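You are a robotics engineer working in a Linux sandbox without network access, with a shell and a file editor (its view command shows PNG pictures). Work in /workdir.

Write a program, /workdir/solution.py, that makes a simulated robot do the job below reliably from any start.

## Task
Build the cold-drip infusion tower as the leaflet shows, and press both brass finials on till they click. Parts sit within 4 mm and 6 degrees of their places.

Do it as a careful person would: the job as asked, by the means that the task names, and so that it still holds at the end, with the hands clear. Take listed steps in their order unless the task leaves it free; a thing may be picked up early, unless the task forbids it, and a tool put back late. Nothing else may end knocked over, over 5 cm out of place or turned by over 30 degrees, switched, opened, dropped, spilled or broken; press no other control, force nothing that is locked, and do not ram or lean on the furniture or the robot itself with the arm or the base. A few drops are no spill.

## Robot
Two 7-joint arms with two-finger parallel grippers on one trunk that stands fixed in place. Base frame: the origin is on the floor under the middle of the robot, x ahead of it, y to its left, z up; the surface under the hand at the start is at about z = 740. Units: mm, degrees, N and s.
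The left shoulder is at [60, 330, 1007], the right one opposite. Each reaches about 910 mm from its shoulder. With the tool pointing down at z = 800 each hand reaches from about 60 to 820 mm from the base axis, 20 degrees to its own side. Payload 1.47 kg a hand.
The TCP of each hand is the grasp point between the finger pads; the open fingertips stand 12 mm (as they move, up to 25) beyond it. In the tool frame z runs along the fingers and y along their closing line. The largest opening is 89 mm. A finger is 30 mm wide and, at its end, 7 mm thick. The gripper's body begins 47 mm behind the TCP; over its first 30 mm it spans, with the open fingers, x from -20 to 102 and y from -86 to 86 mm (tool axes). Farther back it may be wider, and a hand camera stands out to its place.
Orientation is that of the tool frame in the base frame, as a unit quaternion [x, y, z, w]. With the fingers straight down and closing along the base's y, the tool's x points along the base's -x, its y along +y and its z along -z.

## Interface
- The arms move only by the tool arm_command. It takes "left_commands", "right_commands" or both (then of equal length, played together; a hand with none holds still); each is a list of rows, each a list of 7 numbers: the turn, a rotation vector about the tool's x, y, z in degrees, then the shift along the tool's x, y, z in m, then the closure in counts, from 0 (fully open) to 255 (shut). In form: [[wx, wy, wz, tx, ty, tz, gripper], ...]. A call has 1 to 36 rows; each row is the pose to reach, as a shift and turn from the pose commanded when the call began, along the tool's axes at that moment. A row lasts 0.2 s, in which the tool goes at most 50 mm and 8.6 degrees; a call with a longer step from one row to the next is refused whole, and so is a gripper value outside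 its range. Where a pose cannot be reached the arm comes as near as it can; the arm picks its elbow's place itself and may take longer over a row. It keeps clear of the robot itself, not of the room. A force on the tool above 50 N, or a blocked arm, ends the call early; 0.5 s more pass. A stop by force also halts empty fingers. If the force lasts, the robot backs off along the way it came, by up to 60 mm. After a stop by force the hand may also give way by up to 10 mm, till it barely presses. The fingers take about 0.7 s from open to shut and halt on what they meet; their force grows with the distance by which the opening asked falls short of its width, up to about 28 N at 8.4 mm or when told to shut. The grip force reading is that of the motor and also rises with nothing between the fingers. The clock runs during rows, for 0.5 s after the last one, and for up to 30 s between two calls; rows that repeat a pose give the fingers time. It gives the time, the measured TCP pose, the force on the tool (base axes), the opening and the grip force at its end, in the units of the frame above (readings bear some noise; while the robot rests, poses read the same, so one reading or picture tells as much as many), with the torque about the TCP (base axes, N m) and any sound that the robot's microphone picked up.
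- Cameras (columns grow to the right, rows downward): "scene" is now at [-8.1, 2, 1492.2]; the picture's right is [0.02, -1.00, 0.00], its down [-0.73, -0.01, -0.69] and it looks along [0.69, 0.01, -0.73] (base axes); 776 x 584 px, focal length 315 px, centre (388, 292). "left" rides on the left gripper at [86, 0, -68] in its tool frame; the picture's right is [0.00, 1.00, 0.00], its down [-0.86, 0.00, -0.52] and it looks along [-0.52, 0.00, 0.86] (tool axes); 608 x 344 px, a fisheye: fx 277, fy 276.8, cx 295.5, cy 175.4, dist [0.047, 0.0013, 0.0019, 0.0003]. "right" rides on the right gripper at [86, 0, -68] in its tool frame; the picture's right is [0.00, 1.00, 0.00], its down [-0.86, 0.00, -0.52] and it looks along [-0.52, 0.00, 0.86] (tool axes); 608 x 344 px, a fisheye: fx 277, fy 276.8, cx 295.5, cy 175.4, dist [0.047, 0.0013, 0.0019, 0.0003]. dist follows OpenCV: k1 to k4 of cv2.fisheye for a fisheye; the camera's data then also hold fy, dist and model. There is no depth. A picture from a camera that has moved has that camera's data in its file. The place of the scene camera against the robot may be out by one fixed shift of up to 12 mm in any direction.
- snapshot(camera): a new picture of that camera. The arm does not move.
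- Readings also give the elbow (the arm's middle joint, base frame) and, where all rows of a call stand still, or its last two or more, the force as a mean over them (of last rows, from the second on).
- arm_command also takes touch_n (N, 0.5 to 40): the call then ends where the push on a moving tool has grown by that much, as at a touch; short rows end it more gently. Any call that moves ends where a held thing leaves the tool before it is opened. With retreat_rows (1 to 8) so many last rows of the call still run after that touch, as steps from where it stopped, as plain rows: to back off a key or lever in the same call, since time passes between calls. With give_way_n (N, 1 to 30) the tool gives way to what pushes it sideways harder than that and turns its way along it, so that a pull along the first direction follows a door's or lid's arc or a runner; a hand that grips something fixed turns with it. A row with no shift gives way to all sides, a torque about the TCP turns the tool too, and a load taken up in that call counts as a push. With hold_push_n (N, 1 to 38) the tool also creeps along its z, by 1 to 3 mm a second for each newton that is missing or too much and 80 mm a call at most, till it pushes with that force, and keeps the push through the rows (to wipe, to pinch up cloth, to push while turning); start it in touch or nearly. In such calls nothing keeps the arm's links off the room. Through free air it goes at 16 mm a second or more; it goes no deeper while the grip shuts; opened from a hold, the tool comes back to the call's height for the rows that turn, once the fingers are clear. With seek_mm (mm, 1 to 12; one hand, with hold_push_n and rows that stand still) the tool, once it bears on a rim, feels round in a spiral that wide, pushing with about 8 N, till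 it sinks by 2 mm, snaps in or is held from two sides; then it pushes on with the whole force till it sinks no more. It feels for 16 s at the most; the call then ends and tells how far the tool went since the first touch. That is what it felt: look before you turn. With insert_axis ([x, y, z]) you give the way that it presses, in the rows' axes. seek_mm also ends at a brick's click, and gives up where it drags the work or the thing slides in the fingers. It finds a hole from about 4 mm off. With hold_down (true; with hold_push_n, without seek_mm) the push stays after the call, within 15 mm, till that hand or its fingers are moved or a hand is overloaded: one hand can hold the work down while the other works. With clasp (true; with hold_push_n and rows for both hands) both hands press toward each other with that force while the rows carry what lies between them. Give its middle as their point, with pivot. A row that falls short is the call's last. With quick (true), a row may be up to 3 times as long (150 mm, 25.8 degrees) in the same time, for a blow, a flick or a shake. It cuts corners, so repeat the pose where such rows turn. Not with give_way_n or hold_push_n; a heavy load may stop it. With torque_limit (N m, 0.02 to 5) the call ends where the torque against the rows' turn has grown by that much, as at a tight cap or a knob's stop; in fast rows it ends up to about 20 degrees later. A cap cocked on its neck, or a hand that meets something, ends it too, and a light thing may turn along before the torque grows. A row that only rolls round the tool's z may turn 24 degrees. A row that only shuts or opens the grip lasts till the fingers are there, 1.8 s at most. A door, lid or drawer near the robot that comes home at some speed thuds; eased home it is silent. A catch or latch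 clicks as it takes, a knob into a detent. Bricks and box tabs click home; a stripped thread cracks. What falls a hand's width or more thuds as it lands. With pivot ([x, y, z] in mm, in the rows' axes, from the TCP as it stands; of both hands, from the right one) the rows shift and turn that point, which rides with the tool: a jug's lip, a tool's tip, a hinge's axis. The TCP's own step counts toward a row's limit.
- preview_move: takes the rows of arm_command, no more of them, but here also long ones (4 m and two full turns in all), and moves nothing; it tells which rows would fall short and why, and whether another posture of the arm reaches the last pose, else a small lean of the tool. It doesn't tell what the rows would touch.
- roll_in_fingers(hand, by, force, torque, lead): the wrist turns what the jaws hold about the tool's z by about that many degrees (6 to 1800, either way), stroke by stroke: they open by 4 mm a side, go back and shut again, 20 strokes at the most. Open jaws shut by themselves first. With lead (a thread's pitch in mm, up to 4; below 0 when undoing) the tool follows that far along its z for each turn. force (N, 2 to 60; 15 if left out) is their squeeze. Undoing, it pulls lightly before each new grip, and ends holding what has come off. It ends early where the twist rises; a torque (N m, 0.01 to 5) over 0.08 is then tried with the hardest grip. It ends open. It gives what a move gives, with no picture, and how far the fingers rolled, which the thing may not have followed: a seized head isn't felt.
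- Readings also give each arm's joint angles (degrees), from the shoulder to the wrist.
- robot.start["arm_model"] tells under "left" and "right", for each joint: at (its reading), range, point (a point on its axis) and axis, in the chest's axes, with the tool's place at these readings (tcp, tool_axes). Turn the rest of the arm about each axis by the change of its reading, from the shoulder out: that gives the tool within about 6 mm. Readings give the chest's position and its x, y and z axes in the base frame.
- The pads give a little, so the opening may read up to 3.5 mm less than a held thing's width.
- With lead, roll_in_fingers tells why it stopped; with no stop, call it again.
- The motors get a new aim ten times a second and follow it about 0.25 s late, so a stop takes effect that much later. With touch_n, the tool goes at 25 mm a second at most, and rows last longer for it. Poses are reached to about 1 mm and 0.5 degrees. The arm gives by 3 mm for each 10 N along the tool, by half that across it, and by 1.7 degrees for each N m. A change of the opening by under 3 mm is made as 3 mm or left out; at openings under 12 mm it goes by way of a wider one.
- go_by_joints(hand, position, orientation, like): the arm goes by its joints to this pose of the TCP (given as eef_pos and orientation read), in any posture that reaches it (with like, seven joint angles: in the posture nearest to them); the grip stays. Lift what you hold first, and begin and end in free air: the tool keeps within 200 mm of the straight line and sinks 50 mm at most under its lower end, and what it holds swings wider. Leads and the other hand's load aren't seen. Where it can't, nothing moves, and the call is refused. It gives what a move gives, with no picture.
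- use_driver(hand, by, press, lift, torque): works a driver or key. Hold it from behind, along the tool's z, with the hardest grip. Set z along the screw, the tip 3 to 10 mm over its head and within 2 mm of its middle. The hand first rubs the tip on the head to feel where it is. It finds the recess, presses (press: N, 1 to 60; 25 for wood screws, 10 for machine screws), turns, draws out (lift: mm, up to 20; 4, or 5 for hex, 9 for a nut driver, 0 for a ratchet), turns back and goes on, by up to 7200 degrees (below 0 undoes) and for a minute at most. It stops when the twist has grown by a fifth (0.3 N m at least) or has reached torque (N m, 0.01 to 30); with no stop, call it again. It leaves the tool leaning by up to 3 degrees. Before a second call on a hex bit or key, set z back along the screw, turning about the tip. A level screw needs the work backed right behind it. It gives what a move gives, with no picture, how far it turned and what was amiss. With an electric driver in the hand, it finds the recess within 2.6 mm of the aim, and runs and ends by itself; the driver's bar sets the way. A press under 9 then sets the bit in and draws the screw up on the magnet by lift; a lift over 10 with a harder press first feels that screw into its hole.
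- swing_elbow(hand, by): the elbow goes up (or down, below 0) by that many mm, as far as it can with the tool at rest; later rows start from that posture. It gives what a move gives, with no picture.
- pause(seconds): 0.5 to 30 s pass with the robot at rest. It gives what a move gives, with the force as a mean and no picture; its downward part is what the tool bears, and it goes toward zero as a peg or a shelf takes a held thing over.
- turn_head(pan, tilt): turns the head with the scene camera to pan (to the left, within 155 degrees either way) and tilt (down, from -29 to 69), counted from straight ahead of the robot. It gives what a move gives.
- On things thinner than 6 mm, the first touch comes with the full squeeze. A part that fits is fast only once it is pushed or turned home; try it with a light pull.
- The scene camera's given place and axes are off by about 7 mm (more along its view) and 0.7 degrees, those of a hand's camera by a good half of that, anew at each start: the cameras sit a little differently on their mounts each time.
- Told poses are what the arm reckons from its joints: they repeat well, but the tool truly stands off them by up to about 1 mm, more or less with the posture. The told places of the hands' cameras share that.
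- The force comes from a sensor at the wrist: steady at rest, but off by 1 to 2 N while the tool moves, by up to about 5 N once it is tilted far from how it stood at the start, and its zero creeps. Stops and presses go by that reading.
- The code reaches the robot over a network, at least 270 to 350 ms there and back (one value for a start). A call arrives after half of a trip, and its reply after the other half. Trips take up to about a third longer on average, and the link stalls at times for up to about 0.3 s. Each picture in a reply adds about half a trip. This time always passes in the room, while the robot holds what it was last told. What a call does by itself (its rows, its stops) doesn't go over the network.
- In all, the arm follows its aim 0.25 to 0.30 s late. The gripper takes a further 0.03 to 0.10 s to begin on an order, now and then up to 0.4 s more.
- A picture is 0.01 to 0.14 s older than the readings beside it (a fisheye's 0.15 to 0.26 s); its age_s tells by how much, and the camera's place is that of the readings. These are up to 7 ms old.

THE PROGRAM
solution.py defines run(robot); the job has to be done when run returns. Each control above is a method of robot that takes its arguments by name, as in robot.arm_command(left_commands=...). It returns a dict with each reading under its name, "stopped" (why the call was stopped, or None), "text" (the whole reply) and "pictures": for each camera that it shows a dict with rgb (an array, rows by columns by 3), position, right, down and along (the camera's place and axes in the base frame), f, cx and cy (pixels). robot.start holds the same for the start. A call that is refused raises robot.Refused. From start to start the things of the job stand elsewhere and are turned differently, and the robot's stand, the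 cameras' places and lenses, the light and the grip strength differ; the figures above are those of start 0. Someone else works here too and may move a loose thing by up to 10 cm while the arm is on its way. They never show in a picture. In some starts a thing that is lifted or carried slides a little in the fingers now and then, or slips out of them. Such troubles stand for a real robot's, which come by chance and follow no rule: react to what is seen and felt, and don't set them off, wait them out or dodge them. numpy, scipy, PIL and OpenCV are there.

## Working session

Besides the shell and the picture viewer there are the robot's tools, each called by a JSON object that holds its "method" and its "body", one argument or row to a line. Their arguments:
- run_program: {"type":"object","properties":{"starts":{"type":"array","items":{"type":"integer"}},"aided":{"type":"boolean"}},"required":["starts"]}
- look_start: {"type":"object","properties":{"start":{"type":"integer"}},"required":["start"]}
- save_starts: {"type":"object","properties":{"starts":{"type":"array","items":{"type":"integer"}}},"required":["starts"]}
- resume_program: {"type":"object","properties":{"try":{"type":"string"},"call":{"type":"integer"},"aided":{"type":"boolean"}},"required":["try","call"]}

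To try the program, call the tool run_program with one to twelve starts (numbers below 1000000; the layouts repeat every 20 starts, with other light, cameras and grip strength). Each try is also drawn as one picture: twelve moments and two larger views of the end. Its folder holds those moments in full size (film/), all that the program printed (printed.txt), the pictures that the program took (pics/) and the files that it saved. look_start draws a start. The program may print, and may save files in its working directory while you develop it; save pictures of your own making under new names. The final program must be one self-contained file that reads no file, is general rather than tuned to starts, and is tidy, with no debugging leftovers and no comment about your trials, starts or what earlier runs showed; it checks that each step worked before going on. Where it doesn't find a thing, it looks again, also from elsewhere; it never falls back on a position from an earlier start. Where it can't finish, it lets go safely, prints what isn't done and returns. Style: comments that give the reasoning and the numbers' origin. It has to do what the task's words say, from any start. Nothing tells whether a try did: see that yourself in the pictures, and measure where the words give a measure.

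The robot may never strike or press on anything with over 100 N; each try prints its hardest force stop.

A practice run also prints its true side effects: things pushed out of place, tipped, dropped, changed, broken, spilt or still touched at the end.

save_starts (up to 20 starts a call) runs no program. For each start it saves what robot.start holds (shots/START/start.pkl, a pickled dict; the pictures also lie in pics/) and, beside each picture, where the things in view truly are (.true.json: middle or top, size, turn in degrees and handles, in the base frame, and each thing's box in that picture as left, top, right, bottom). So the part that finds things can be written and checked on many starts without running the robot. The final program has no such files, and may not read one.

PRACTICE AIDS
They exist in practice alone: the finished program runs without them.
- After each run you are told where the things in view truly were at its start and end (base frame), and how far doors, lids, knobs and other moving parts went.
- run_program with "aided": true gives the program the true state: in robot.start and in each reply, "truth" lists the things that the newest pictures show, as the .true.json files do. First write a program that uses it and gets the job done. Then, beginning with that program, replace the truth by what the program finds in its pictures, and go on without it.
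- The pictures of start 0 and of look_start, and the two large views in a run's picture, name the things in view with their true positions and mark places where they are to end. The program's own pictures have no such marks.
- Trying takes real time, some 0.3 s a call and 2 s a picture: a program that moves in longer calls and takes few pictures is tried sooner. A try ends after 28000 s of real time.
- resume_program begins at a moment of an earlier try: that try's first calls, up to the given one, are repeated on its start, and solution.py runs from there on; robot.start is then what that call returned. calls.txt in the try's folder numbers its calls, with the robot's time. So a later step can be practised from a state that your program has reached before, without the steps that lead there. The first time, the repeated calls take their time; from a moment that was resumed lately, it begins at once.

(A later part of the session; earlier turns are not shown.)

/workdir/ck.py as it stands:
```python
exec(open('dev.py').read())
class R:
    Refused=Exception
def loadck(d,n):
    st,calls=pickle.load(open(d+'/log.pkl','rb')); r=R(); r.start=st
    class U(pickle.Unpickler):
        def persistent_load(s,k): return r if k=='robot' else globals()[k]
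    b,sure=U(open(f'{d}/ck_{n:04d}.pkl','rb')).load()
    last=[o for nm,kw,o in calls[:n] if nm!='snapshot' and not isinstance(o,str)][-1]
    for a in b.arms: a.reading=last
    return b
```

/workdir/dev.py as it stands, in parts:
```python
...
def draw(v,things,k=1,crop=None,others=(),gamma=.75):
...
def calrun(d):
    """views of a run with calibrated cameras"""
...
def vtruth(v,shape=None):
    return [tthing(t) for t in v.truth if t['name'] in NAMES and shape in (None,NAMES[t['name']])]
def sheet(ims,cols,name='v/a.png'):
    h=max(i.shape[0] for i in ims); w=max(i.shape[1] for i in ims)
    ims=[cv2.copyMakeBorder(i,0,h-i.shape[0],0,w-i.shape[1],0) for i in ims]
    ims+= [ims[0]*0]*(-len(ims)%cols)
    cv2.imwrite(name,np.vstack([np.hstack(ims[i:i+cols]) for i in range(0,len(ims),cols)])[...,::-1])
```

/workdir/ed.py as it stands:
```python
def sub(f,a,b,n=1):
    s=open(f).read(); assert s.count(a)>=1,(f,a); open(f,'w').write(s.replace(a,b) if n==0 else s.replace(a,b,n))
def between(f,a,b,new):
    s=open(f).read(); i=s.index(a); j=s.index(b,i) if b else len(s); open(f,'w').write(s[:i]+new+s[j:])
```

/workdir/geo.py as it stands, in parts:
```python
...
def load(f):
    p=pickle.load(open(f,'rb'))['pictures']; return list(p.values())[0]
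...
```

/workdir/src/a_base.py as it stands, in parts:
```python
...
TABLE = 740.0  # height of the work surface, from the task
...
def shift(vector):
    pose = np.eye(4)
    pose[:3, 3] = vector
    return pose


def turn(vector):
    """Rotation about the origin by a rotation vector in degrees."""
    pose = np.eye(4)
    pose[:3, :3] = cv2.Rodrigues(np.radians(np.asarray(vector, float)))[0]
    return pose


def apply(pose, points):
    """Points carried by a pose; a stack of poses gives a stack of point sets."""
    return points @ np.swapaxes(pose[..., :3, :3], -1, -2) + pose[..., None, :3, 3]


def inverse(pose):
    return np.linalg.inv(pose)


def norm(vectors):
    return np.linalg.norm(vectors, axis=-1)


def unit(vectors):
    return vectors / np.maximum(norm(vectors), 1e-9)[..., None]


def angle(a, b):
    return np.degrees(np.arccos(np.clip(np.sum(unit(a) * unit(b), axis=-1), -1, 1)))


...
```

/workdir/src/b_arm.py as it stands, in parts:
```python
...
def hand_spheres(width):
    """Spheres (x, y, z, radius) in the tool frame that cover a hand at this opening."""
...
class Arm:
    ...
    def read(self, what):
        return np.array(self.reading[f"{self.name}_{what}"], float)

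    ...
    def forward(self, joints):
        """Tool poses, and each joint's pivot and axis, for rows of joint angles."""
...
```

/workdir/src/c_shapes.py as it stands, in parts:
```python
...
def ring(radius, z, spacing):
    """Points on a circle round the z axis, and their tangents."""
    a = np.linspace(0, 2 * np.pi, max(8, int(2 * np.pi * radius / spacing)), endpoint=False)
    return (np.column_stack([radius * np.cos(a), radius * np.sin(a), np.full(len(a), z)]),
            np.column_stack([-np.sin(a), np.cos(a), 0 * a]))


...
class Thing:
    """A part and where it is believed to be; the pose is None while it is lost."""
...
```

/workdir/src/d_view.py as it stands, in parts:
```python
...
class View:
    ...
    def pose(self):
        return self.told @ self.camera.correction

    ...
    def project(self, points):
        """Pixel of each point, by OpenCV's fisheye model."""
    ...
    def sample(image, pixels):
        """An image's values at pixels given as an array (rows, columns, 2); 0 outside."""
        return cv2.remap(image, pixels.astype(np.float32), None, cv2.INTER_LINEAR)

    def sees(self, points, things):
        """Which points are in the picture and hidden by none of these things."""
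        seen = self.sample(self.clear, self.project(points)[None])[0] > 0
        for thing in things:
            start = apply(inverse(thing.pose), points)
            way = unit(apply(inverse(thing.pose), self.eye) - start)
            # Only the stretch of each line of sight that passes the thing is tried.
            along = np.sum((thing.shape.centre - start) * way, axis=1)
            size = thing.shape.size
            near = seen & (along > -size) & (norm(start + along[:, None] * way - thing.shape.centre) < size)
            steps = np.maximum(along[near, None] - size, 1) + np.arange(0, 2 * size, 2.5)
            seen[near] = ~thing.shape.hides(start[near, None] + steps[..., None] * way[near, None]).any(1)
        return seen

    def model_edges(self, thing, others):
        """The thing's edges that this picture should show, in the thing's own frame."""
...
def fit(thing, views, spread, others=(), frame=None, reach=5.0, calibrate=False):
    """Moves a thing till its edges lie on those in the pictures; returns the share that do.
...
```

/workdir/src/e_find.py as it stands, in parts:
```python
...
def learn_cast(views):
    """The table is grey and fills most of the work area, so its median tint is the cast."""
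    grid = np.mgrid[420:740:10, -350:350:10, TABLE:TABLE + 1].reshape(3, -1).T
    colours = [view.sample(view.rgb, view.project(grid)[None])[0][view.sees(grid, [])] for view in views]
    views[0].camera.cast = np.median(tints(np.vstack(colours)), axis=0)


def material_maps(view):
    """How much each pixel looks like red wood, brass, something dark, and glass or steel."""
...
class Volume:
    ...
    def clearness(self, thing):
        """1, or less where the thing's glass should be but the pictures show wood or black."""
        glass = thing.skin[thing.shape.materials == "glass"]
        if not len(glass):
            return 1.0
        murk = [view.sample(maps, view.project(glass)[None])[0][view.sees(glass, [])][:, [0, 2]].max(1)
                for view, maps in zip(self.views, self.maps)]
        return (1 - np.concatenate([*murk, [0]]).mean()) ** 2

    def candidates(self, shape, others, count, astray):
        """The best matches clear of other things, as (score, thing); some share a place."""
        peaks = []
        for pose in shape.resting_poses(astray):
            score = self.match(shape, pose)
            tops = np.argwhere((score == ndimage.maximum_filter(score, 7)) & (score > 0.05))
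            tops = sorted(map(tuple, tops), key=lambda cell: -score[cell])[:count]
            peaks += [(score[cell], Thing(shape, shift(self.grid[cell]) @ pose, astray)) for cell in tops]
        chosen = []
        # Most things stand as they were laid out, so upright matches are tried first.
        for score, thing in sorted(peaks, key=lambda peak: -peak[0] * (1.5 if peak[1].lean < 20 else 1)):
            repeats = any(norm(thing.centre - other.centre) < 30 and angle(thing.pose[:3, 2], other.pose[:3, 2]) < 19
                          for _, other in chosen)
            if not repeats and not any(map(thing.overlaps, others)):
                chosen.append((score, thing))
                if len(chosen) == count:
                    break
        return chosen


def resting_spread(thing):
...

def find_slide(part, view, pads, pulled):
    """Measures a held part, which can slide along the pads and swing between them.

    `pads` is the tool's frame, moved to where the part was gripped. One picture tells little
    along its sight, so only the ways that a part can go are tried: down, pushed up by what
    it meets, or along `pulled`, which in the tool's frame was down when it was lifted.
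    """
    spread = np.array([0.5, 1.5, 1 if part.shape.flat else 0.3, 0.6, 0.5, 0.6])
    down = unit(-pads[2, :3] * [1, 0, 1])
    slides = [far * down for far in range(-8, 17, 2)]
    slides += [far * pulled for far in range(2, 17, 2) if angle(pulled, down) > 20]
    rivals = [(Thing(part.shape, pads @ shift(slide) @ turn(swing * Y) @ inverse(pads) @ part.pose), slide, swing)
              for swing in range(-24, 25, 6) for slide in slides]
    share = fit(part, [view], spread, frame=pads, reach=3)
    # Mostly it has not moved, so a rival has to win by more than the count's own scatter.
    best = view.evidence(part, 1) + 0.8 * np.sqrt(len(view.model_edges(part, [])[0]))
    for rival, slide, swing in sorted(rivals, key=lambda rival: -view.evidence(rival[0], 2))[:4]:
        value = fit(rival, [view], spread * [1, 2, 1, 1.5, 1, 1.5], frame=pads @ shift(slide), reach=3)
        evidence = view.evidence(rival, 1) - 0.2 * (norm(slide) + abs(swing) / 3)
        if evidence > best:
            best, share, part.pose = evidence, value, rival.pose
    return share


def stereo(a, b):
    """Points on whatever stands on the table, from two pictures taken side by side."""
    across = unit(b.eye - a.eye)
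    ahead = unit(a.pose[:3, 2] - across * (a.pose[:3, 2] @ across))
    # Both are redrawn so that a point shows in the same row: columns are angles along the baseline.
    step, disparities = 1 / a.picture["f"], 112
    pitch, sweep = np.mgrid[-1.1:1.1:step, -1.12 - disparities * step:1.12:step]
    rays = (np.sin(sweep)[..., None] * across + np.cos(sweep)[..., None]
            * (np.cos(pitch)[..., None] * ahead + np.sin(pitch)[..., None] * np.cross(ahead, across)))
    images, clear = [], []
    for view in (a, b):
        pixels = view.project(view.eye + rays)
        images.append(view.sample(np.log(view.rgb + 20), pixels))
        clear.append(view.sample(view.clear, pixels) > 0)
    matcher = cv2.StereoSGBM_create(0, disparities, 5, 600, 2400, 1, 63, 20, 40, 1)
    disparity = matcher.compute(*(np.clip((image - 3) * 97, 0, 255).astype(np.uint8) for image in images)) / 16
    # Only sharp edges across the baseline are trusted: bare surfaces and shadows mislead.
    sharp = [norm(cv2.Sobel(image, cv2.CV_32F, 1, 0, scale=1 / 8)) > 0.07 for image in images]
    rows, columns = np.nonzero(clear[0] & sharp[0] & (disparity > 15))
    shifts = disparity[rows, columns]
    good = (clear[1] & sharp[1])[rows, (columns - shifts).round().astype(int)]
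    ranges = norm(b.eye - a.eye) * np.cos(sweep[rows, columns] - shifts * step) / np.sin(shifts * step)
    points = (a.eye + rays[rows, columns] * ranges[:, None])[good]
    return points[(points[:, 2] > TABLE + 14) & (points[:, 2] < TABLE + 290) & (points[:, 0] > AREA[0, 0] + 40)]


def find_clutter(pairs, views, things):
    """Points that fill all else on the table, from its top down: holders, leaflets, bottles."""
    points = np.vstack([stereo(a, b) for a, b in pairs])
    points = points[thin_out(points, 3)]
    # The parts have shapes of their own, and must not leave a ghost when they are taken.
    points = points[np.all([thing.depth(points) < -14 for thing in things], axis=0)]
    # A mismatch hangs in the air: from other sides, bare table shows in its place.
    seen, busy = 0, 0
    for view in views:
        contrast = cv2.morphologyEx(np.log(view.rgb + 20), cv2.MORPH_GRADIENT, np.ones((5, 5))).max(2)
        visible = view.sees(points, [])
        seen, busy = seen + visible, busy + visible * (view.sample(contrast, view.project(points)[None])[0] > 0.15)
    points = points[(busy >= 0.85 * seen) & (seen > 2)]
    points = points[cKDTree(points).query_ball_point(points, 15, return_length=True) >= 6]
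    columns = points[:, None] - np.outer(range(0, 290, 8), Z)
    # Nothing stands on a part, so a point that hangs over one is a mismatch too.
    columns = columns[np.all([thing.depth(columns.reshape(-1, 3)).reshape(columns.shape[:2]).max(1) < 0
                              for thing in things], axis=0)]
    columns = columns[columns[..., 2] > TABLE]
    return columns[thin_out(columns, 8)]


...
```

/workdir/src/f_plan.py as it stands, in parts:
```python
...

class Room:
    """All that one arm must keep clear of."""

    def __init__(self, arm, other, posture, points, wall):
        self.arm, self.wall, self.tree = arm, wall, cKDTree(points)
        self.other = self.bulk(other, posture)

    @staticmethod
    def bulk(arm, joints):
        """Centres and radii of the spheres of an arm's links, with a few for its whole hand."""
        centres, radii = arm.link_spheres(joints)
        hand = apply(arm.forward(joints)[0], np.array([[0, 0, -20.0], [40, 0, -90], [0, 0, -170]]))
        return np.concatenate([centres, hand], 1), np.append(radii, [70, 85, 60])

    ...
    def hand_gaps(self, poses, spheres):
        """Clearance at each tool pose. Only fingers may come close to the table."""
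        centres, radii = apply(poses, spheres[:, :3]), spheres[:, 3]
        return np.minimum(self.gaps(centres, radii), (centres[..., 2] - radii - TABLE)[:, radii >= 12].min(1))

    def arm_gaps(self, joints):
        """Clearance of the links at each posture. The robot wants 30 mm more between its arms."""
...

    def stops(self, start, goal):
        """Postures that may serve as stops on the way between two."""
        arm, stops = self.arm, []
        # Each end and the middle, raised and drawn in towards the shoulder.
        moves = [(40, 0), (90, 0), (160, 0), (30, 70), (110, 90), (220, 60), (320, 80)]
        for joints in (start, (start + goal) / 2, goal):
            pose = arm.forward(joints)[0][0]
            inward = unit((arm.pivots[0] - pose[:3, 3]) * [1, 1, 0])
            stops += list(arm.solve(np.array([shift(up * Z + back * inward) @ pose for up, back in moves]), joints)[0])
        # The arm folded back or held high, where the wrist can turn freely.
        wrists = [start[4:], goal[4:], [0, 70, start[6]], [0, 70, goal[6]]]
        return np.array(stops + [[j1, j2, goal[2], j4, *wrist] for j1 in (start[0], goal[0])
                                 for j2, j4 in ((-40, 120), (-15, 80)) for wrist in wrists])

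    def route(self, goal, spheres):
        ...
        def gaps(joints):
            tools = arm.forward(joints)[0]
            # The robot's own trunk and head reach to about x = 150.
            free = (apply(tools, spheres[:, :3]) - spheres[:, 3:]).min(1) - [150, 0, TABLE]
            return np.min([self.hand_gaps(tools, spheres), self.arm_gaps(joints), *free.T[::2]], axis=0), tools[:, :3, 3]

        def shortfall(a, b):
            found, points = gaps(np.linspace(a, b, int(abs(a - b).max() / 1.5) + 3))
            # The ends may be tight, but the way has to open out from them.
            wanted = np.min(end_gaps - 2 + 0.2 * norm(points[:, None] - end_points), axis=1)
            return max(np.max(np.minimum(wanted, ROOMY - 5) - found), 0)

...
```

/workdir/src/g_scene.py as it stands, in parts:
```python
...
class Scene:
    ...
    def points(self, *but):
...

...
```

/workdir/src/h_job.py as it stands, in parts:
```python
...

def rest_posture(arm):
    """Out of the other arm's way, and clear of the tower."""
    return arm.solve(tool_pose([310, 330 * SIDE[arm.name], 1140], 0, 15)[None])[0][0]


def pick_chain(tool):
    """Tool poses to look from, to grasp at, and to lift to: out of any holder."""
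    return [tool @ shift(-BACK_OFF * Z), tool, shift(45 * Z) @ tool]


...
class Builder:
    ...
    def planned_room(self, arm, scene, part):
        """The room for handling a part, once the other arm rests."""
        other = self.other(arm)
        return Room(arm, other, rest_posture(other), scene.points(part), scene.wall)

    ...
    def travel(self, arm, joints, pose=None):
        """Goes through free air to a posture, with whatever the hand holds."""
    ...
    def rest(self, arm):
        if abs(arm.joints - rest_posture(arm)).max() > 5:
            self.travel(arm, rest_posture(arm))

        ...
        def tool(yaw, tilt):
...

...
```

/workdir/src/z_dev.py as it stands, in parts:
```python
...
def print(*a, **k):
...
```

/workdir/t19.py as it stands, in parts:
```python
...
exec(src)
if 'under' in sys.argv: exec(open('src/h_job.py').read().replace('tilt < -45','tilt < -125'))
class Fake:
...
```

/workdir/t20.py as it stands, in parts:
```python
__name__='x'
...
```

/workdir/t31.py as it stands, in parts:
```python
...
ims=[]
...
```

```bash
cd /workdir && export OMP_NUM_THREADS=1 OPENBLAS_NUM_THREADS=1 && cat > t37.py <<'E'
exec(open('ck.py').read())
np.set_printoptions(precision=0)
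b=loadck('runs/023_start70',296)
for arm in b.arms:
    print(arm.name,'range',b.robot.start['arm_model'][arm.name]['range'])
    for q in [rest_posture(arm),[-20,-56,10,134,12,88,-14],[-20,-60,10,110,0,110,-14],[-20,-60,10,100,0,120,-14],[-20,-65,10,120,0,110,-14],[-20,-60,10,90,0,130,0],[-20,-65,10,110,0,130,0],[-20,-60,10,100,0,60,0],[-25,-70,10,110,0,120,0]]:
        q=np.array(q,float); T,P,_=arm.forward(q); c,r=Room.bulk(arm,q); h=apply(T[0],hand_spheres(89)[:,:3])
        print(q,'tcp',T[0][:3,3],'z',T[0][:3,2]*100,'elbow',P[0,3],'wrist',P[0,5],'max x',round((c[0][:,0]+r).max()),'max|y|',round((abs(c[0][:,1])+r).max()),'min|y|',round((abs(c[0][:,1])-r).min()))
E
python3 -u t37.py; python3 - <<'E'
import pickle,numpy as np
for n in range(20):
    s=pickle.load(open(f'/workdir/shots/{n}/start.pkl','rb')); print(n,s['left_elbow'],s['right_elbow'],s['left_eef_pos'],s['right_eef_pos'])
E
```

```text
left range [[-175.0, 175.0], [-116.0, 118.0], [-175.0, 175.0], [-3.0, 181.0], [-175.0, 175.0], [-95.0, 178.0], [-175.0, 175.0]]
[-22. -56.  10. 134.  12.  88. -15.] tcp [ 310.  330. 1140.] z [ 26.  -0. -97.] elbow [-136.  240. 1213.] wrist [ 175.  311. 1359.] max x 410 max|y| 415 min|y| 120
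[-20. -56.  10. 134.  12.  88. -14.] tcp [ 308.  321. 1135.] z [ 24.  -1. -97.] elbow [-138.  248. 1214.] wrist [ 177.  307. 1357.] max x 411 max|y| 406 min|y| 128
[-20. -60.  10. 110.   0. 110. -14.] tcp [ 208.  328. 1269.] z [ 29.  22. -93.] elbow [-151.  243. 1198.] wrist [  67.  258. 1473.] max x 305 max|y| 394 min|y| 123
[-20. -60.  10. 100.   0. 120. -14.] tcp [ 159.  310. 1301.] z [ 29.  22. -93.] elbow [-151.  243. 1198.] wrist [  18.  240. 1506.] max x 257 max|y| 376 min|y| 123
[-20. -65.  10. 120.   0. 110. -14.] tcp [ 195.  333. 1216.] z [ 20.  22. -96.] elbow [-166.  238. 1178.] wrist [  74.  263. 1433.] max x 301 max|y| 399 min|y| 118
[-20. -60.  10.  90.   0. 130.   0.] tcp [ 106.  292. 1325.] z [ 29.  22. -93.] elbow [-151.  243. 1198.] wrist [ -35.  222. 1529.] max x 202 max|y| 365 min|y| 123
[-20. -65.  10. 110.   0. 130.   0.] tcp [ 111.  307. 1233.] z [  4.  17. -98.] elbow [-166.  238. 1178.] wrist [  29.  245. 1470.] max x 231 max|y| 387 min|y| 118
[-20. -60.  10. 100.   0.  60.   0.] tcp [ 267.  302. 1536.] z [ 94.  28. -18.] elbow [-151.  243. 1198.] wrist [  18.  240. 1506.] max x 318 max|y| 366 min|y| 123
[-25. -70.  10. 110.   0. 120.   0.] tcp [ 131.  313. 1259.] z [ 26.  27. -93.] elbow [-170.  213. 1156.] wrist [  -0.  225. 1463.] max x 229 max|y| 386 min|y| 93
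right range [[-175.0, 175.0], [-116.0, 118.0], [-175.0, 175.0], [-3.0, 181.0], [-175.0, 175.0], [-95.0, 178.0], [-175.0, 175.0]]
[-22. -56.  10. 134.  12.  88. -15.] tcp [ 310. -330. 1140.] z [ 26.   0. -97.] elbow [-136. -240. 1212.] wrist [ 175. -311. 1359.] max x 410 max|y| 415 min|y| 120
[-20. -56.  10. 134.  12.  88. -14.] tcp [ 308. -322. 1135.] z [ 24.   1. -97.] elbow [-138. -248. 1214.] wrist [ 177. -308. 1357.] max x 411 max|y| 406 min|y| 128
[-20. -60.  10. 110.   0. 110. -14.] tcp [ 208. -328. 1269.] z [ 29. -22. -93.] elbow [-151. -244. 1198.] wrist [  67. -259. 1473.] max x 305 max|y| 394 min|y| 124
[-20. -60.  10. 100.   0. 120. -14.] tcp [ 159. -310. 1301.] z [ 29. -22. -93.] elbow [-151. -244. 1198.] wrist [  18. -240. 1506.] max x 257 max|y| 376 min|y| 124
[-20. -65.  10. 120.   0. 110. -14.] tcp [ 195. -334. 1216.] z [ 20. -22. -96.] elbow [-166. -238. 1178.] wrist [  74. -263. 1433.] max x 301 max|y| 399 min|y| 118
[-20. -60.  10.  90.   0. 130.   0.] tcp [ 106. -292. 1325.] z [ 29. -22. -93.] elbow [-151. -244. 1198.] wrist [ -35. -222. 1529.] max x 202 max|y| 365 min|y| 124
[-20. -65.  10. 110.   0. 130.   0.] tcp [ 111. -307. 1233.] z [  4. -17. -98.] elbow [-166. -238. 1178.] wrist [  29. -245. 1470.] max x 231 max|y| 387 min|y| 118
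[-20. -60.  10. 100.   0.  60.   0.] tcp [ 267. -302. 1536.] z [ 94. -28. -18.] elbow [-151. -244. 1198.] wrist [  18. -240. 1506.] max x 318 max|y| 367 min|y| 124
[-25. -70.  10. 110.   0. 120.   0.] tcp [ 132. -314. 1259.] z [ 26. -27. -93.] elbow [-170. -213. 1156.] wrist [  -0. -225. 1463.] max x 229 max|y| 386 min|y| 93
0 [-11.0, 366.0, 1294.0] [78.1, -329.1, 1304.1] [396.8, 237.1, 1043.6] [446.5, -122.9, 994.7]
1 [26.0, 423.9, 1286.9] [36.0, -409.0, 1293.2] [356.8, 160.7, 1093.9] [366.2, -140.4, 1084.2]
2 [56.0, 349.9, 1304.1] [80.9, -448.0, 1279.9] [434.7, 158.4, 1014.3] [421.9, -190.3, 1032.3]
3 [51.0, 505.0, 1248.2] [105.9, -300.2, 1299.9] [388.6, 250.5, 1053.8] [458.1, -65.9, 997.3]
4 [1.9, 434.8, 1280.1] [82.0, -317.9, 1303.9] [387.1, 253.0, 1059.0] [450.3, -107.8, 1008.4]
5 [80.0, 317.0, 1303.9] [95.1, -521.2, 1232.0] [448.4, 114.8, 987.7] [432.1, -274.1, 1060.4]
6 [-2.1, 420.0, 1284.1] [57.0, -331.0, 1305.1] [386.5, 254.6, 1094.0] [387.1, -59.6, 1069.0]
7 [45.0, 359.1, 1303.0] [65.8, -482.0, 1263.0] [429.0, 172.9, 1073.1] [404.4, -223.7, 1034.1]
8 [-11.9, 366.0, 1294.1] [77.1, -331.1, 1304.0] [394.6, 242.0, 1082.1] [447.0, -119.5, 1034.0]
9 [-28.8, 356.1, 1290.0] [232.9, -455.2, 1214.0] [385.8, 254.7, 1054.4] [596.4, -234.0, 994.1]
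10 [17.8, 169.2, 1253.9] [98.9, -304.1, 1300.8] [399.8, 354.0, 1052.1] [457.3, -71.2, 1046.5]
11 [6.1, 387.9, 1294.0] [40.0, -370.0, 1301.1] [402.5, 228.7, 1050.3] [375.2, -110.1, 1093.3]
12 [65.1, 341.1, 1304.1] [96.0, -409.1, 1292.0] [439.5, 142.8, 1015.1] [497.6, -277.1, 991.1]
13 [2.9, 380.0, 1295.0] [89.0, -421.2, 1289.0] [421.1, 295.2, 1052.8] [432.1, -166.1, 1040.9]
14 [59.1, 360.9, 1302.9] [85.0, -442.9, 1280.8] [469.8, 253.9, 1009.7] [424.2, -185.1, 1056.2]
15 [76.0, 319.9, 1304.1] [85.0, -440.0, 1282.1] [448.6, 111.7, 1037.3] [424.5, -183.9, 1071.5]
16 [142.0, 202.0, 1263.1] [105.1, -301.0, 1300.0] [550.5, 325.2, 1018.4] [457.1, -70.6, 988.5]
17 [-6.1, 361.9, 1296.2] [81.1, -320.1, 1303.9] [398.8, 233.8, 1093.5] [447.9, -115.9, 988.0]
18 [54.1, 351.1, 1304.2] [84.8, -473.0, 1267.1] [433.2, 163.2, 1000.2] [495.8, -357.6, 991.1]
19 [44.0, 486.0, 1259.9] [60.9, -325.0, 1304.9] [393.5, 244.2, 1053.7] [388.3, -51.4, 1075.5]
```

```bash
cd /workdir && export OMP_NUM_THREADS=1 OPENBLAS_NUM_THREADS=1 && grep -l "held.pkl" t*.py; cat t23.py; df -h /workdir | tail -1; cat > t38.py <<'E'
exec(open('dev.py').read())
ims=[]
for d,n in (('runs/023_start63',293),('runs/023_start77',193),('runs/023_start77',296),('runs/023_start60',55)):
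    V,cams=calrun(d); v=min(V,key=lambda v:abs(v.n-n)); print(v.n,v.hand)
    t=min(vtruth(v),key=lambda t:norm(t.centre-v.tool[:3,3])); print(t.shape.name)
    ims.append(draw(v,[t],1)); ims.append((material_maps(v)[...,:3]*255).astype('u1'))
sheet(ims,2)
E
python3 -u t38.py
```

```text
t23.py
t24.py
t29.py
t30.py
# all in-hand pictures of aided runs -> v/held.pkl
exec(open('dev.py').read())
D=[]
for d in sorted(glob.glob('runs/019_*')+glob.glob('runs/020_*')+glob.glob('runs/022_*')):
    if '48' in d: continue
    V,c=calrun(d); last=None; n=0
    for v in V:
        for t in v.truth or []:
            sh=NAMES.get(t['name'])
            if sh in HOLDS and norm(np.array(t['centre'])-v.tool[:3,3])<25+sh.height/2 and abs(v.width-HOLDS[sh].width)<2.5:
                key=(sh.name,tuple(np.round(v.tool[:3,3]/60)))
                n=n+1 if key==last else 0; last=key
                if n<2: D.append((d,v.n,v.picture,v.camera.correction,v.camera.cast,v.tool,v.width,t))
                break
pickle.dump(D,open('v/held.pkl','wb')); print(len(D))
import collections; print(collections.Counter(x[7]['name'] for x in D))
/dev/vda        252G  3.8G   78G   5% /
293 right
drip reservoir
193 right
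finial
296 right
drip reservoir
55 left
long post
```

View /workdir/v/a.png

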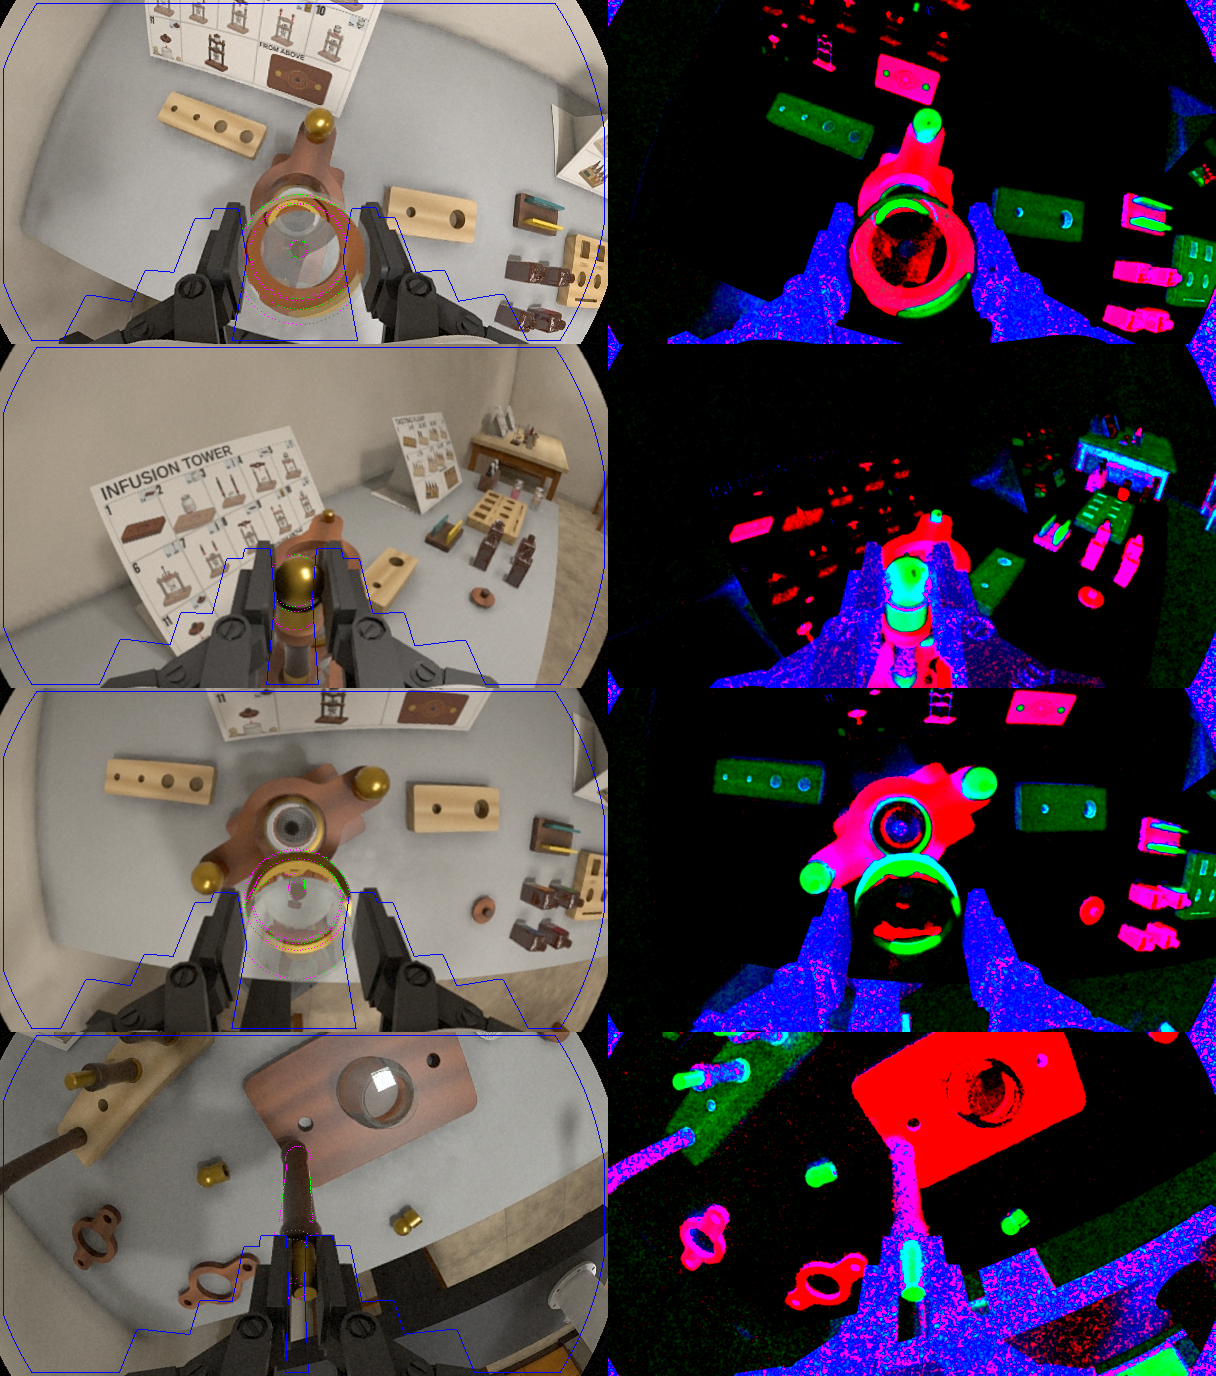

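```bash
cd /workdir && export OMP_NUM_THREADS=1 OPENBLAS_NUM_THREADS=1 && cat > p1.py <<'E'
from ed import *
# ---- size-safe sampling
sub('src/d_view.py','''        """An image's values at pixels given as an array (rows, columns, 2); 0 outside."""
        return cv2.remap(image, pixels.astype(np.float32), None, cv2.INTER_LINEAR)
''','''        """An image's values at an array of pixels; 0 outside."""
        # OpenCV takes neither empty nor very long rows, so they are laid out 256 to a row.
        count = pixels.size // 2
        rows = np.zeros((count // 256 + 1, 256, 2), np.float32)
        rows.reshape(-1, 2)[:count] = pixels.reshape(-1, 2)
        values = cv2.remap(image, rows, None, cv2.INTER_LINEAR).reshape(-1, *image.shape[2:])
        return values[:count].reshape(pixels.shape[:-1] + image.shape[2:])
''')
sub('src/d_view.py','self.sample(self.clear, self.project(points)[None])[0] > 0','self.sample(self.clear, self.project(points)) > 0')
sub('src/e_find.py','view.sample(view.rgb, view.project(grid)[None])[0][view.sees(grid, [])]','view.sample(view.rgb, view.project(grid))[view.sees(grid, [])]')
sub('src/e_find.py','view.sample(maps, view.project(glass)[None])[0][view.sees(glass, [])]','view.sample(maps, view.project(glass))[view.sees(glass, [])]')
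sub('src/e_find.py','view.sample(contrast, view.project(points)[None])[0] > 0.15','view.sample(contrast, view.project(points)) > 0.15')
# ---- candidates: upright matches get their own share
sub('src/e_find.py','''        chosen = []
        # Most things stand as they were laid out, so upright matches are tried first.
        for score, thing in sorted(peaks, key=lambda peak: -peak[0] * (1.5 if peak[1].lean < 20 else 1)):
            repeats = any(norm(thing.centre - other.centre) < 30 and angle(thing.pose[:3, 2], other.pose[:3, 2]) < 19
                          for _, other in chosen)
            if not repeats and not any(map(thing.overlaps, others)):
                chosen.append((score, thing))
                if len(chosen) == count:
                    break
        return chosen
''','''        chosen = []
        # Most things stand as they were laid out, so the many ways to lie must not crowd those out.
        for upright, quota in ((True, count // 2), (False, count)):
            for score, thing in sorted(peaks, key=lambda peak: -peak[0]):
                if len(chosen) == quota:
                    break
                rivals = [other for _, other in chosen if norm(thing.centre - other.centre) < 30]
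                fresh = len(rivals) < 4 and all(angle(thing.pose[:3, 2], other.pose[:3, 2]) > 19 for other in rivals)
                if fresh and (thing.lean < 20 or not upright) and not any(map(thing.overlaps, others)):
                    chosen.append((score, thing))
        return chosen
''')
# ---- stereo: edges along the baseline give no depth
sub('src/e_find.py','''    sharp = [norm(cv2.Sobel(image, cv2.CV_32F, 1, 0, scale=1 / 8)) > 0.07 for image in images]
''','''    slopes = [[norm(cv2.Sobel(image, cv2.CV_32F, *way, scale=1 / 8)) for way in ((1, 0), (0, 1))] for image in images]
    sharp = [in_row > np.maximum(0.07, 0.4 * in_column) for in_row, in_column in slopes]
''')
# ---- in-hand measure
between('src/e_find.py','def find_slide(','def stereo(','''def find_slide(part, view, pads, pulled, play, bumped):
    """Measures a held part, which can slide along the pads by `play` and swing between them.

    `pads` is the tool's frame, moved to where the part was gripped. One picture tells little
    along its sight, so only the ways that a part can go are tried: down, or along `pulled`,
    which in the tool's frame was down when it was lifted; once `bumped`, up and round too.
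    """
    spread = np.array([0.5, 1.5, 1 if part.shape.flat else 0.3, 0.6, 0.5, 0.6])
    down = unit(-pads[2, :3] * [1, 0, 1])
    slides = [far * down for far in np.arange(-8 * bumped, play, 2)]
    slides += [far * pulled for far in np.arange(2, play, 2) if angle(pulled, down) > 20]
    rivals = [(Thing(part.shape, pads @ shift(slide) @ turn(swing * Y) @ inverse(pads) @ part.pose), slide, swing)
              for swing in (range(-24, 25, 6) if bumped else [0]) for slide in slides]
    if part.shape.glassy and angle(view.eye - part.centre, part.pose[:3, 2]) < 12:
        rivals = []  # seen from its open end, a glass shows only what its wall bends towards the eye
    share = fit(part, [view], spread, frame=pads, reach=3)
    # Mostly it has not moved, so a rival has to win by more than the count's own scatter.
    best = view.evidence(part, 1) + 0.8 * np.sqrt(len(view.model_edges(part, [])[0]))
    for rival, slide, swing in sorted(rivals, key=lambda rival: -view.evidence(rival[0], 2))[:4]:
        value = fit(rival, [view], spread * [1, 1 + bumped, 1, 1.5, 1, 1.5], frame=pads @ shift(slide), reach=3)
        evidence = view.evidence(rival, 1) - 0.2 * (norm(slide) + abs(swing) / 3)
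        if evidence > best:
            best, share, part.pose = evidence, value, rival.pose
    return share


''')
# ---- the robot's own body, and the route's ends
sub('src/f_plan.py','''

class Room:
''','''# The robot's mast and the two columns under its shoulders, as the hand cameras show them.
TRUNK = np.vstack([ring(radius, z, 15)[0] + [x, y, 0]
                   for x, y, radius, top in ((-85, 0, 35, 1560), (60, 330, 80, 1090), (60, -330, 80, 1090))
                   for z in np.arange(TABLE, top, 15)])
# A resting arm is folded back over its own column, out of the other's way.
REST = np.array([-22.0, -56, 10, 112, 0, 122, 0])


class Room:
''')
sub('src/f_plan.py','cKDTree(points)\n','cKDTree(np.vstack([points, TRUNK]))\n')
sub('src/f_plan.py','''            # The robot's own trunk and head reach to about x = 150.
            free = (apply(tools, spheres[:, :3]) - spheres[:, 3:]).min(1) - [150, 0, TABLE]
            return np.min([self.hand_gaps(tools, spheres), self.arm_gaps(joints), *free.T[::2]], axis=0), tools[:, :3, 3]
''','''            above = (apply(tools, spheres[:, :3])[..., 2] - spheres[:, 3]).min(1) - TABLE
            return np.min([self.hand_gaps(tools, spheres), self.arm_gaps(joints), above], axis=0), tools[:, :3, 3]
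''')
sub('src/f_plan.py','''            wanted = np.min(end_gaps - 2 + 0.2 * norm(points[:, None] - end_points), axis=1)
''','''            away = norm(points[:, None] - end_points)
            wanted = np.minimum(end_gaps + away, np.maximum(end_gaps, 0) + 0.2 * away).min(1) - 2
''')
sub('src/f_plan.py','moves = [(40, 0), (90, 0), (160, 0), (30, 70), (110, 90), (220, 60), (320, 80)]','moves = [(40, 0), (90, 0), (160, 0), (30, 70), (110, 90), (220, 60), (320, 80), (60, 160), (190, 170)]')
between('src/h_job.py','def rest_posture(','def pick_chain(','')
sub('src/h_job.py','Room(arm, other, rest_posture(other),','Room(arm, other, REST,')
sub('src/h_job.py','''        if abs(arm.joints - rest_posture(arm)).max() > 5:
            self.travel(arm, rest_posture(arm))''','''        if abs(arm.joints - REST).max() > 5:
            self.travel(arm, REST)''')
E
python3 p1.py && python3 -u t31.py | cut -c1-330; sed -i 's/rest_posture(arm)/REST/' t20.py; python3 -u t9.py 2>&1 | grep -v "^SPOT\|^ \[" | cut -c1-200
```

```text
78 [ 615.   -412.    784.75]
score at truth 0.14305072 max 0.19976428
[(np.float64(0.09), array([ 687., -616.,  769.]), 76, array([0.38, 0.31])), (np.float64(0.08), array([ 654., -617.,  772.]), 99, array([0.35, 0.3 ])), (np.float64(0.06), array([ 688., -575.,  769.]), 73, array([0.35, 0.29])), (np.float64(0.04), array([ 654., -568.,  772.]), 97, array([0.32, 0.25])), (np.float64(0.04), array([ 61
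62 [ 728.   -337.    784.75]
score at truth 0.1398493 max 0.20583114
[(np.float64(0.16), array([ 729., -338.,  785.]), 0, array([0.14, 0.44])), (np.float64(0.08), array([ 604., -612.,  772.]), 92, array([0.39, 0.31])), (np.float64(0.07), array([ 639., -618.,  769.]), 77, array([0.35, 0.25])), (np.float64(0.04), array([ 606., -571.,  771.]), 98, array([0.33, 0.27])), (np.float64(0.03), array([ 615
Still running in the background as job /tmp/bash_jobs.1000/343e84e5f766 (pid 7363).
```

```bash
cd /workdir; cat /tmp/bash_jobs.1000/343e84e5f766/stdout | tail -24 | cut -c1-220; cat /tmp/bash_jobs.1000/343e84e5f766/stderr | tail; ls /tmp/bash_jobs.1000/343e84e5f766; ps aux | grep "python3" | head
```

```text
[(np.float64(0.09), array([ 687., -616.,  769.]), 76, array([0.38, 0.31])), (np.float64(0.08), array([ 654., -617.,  772.]), 99, array([0.35, 0.3 ])), (np.float64(0.06), array([ 688., -575.,  769.]), 73, array([0.35, 0.2
62 [ 728.   -337.    784.75]
score at truth 0.1398493 max 0.20583114
[(np.float64(0.16), array([ 729., -338.,  785.]), 0, array([0.14, 0.44])), (np.float64(0.08), array([ 604., -612.,  772.]), 92, array([0.39, 0.31])), (np.float64(0.07), array([ 639., -618.,  769.]), 77, array([0.35, 0.25
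0 25 r83/0 l37/0 l32/0 r45/0 r57/0 r106/0 l44/10 l32/0 l86/0 r115/90 l119/90 l77/20 r56/0
1 50 r86/0 [l94/90 25s] l38/0 l41/0 l48/0 r58/0 r103/0 l46/10 l32/0 l59/0 r103/90 l121/90 r54/10 r98/10
2 29 l84/0 l37/0 l31/0 r45/0 r57/0 r103/0 l37/0 l32/0 l46/0 l129/90 l134/90 r43/0 r55/0
3 30 l83/0 l38/0 l31/0 l50/0 r58/0 l113/0 l38/0 l32/0 l56/0 l114/90 l122/90 r118/42 l56/0
4 35 r82/0 l48/0 l70/20 l49/0 r75/0 l126/0 l38/0 l31/0 l66/0 l113/90 r132/90 r64/20 l58/0
5 46 r83/0 [r146/-85 24s] l38/0 l31/0 r43/0 r57/0 l103/0 r32/0 l31/0 r45/0 r112/90 r119/90 l42/0 r83/0
6 22 l84/0 l53/10 l57/10 l55/0 r59/0 l103/0 l47/10 l37/0 l50/0 r158/85 r190/100 l74/20 r101/10
7 21 r85/0 l75/30 l39/10 r115/15 r98/10 r138/10 l67/30 l40/10 l144/15 r138/90 r138/90 r64/20 r135/20
8 27 r84/0 l36/0 l32/0 r48/0 r58/0 r106/0 l35/0 l31/0 l50/0 r118/90 l148/95 l42/0 r97/10
9 28 r81/0 l38/0 l32/0 r53/0 r58/0 r115/0 l37/0 l32/0 l65/0 l113/90 r118/90 r44/0 r56/0
10 78 r84/0 [l108/90 24s] [l129/-90 57s] l38/0 l31/0 r44/0 l58/0 r103/0 l36/0 l31/0 l55/0 r106/90 r114/90 r42/0 l56/0
11 24 l83/0 l38/0 l61/-15 l46/0 r70/0 l103/0 l37/0 l32/0 l55/0 l118/90 l147/90 r54/10 l56/0
12 72 r83/0 [l108/-85 18s] [l157/-85 51s] l37/0 l31/0 r45/0 r58/0 l103/0 r32/0 l31/0 l52/0 r116/90 r166/90 l66/20 l56/0
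13 38 r84/0 [r67/90 19s] l58/10 l53/10 r46/0 r65/0 r117/0 l46/10 l40/10 l65/0 r104/90 r122/90 l125/42 r107/10
14 31 r82/0 l38/0 l32/0 l46/0 r58/0 r103/0 l37/0 l31/0 r50/0 r118/90 r123/90 l42/0 l58/0
15 38 l84/0 l37/0 l39/10 r45/0 r57/0 l112/0 l36/0 l39/10 r45/0 r118/90 r117/90 r100/55 r127/10
16 56 l84/0 [r112/-90 21s] [r169/-100 34s] l38/0 l31/0 l51/0 r57/0 l103/0 r35/0 l31/0 r51/0 l135/90 r109/90 r42/0 r61/0
17 26 r80/0 l78/30 l41/10 r114/15 r98/10 r135/10 l71/30 l40/10 r119/15 r119/90 l119/90 r73/10 r135/20
18 42 r84/0 [r154/105 20s] l38/0 l41/10 r46/0 r57/0 l132/10 l37/0 l51/20 l116/15 r106/90 r123/90 r41/0 r55/0
19 28 r82/0 l38/0 l41/0 r61/0 r58/0 r103/0 l38/0 l32/0 l66/0 r117/90 l125/90 l42/0 r56/0
pid
rc
stderr
stdout
waiter
agent     7397  0.0  0.0   4320  2620 ?        S    16:04   0:00 grep python3
```

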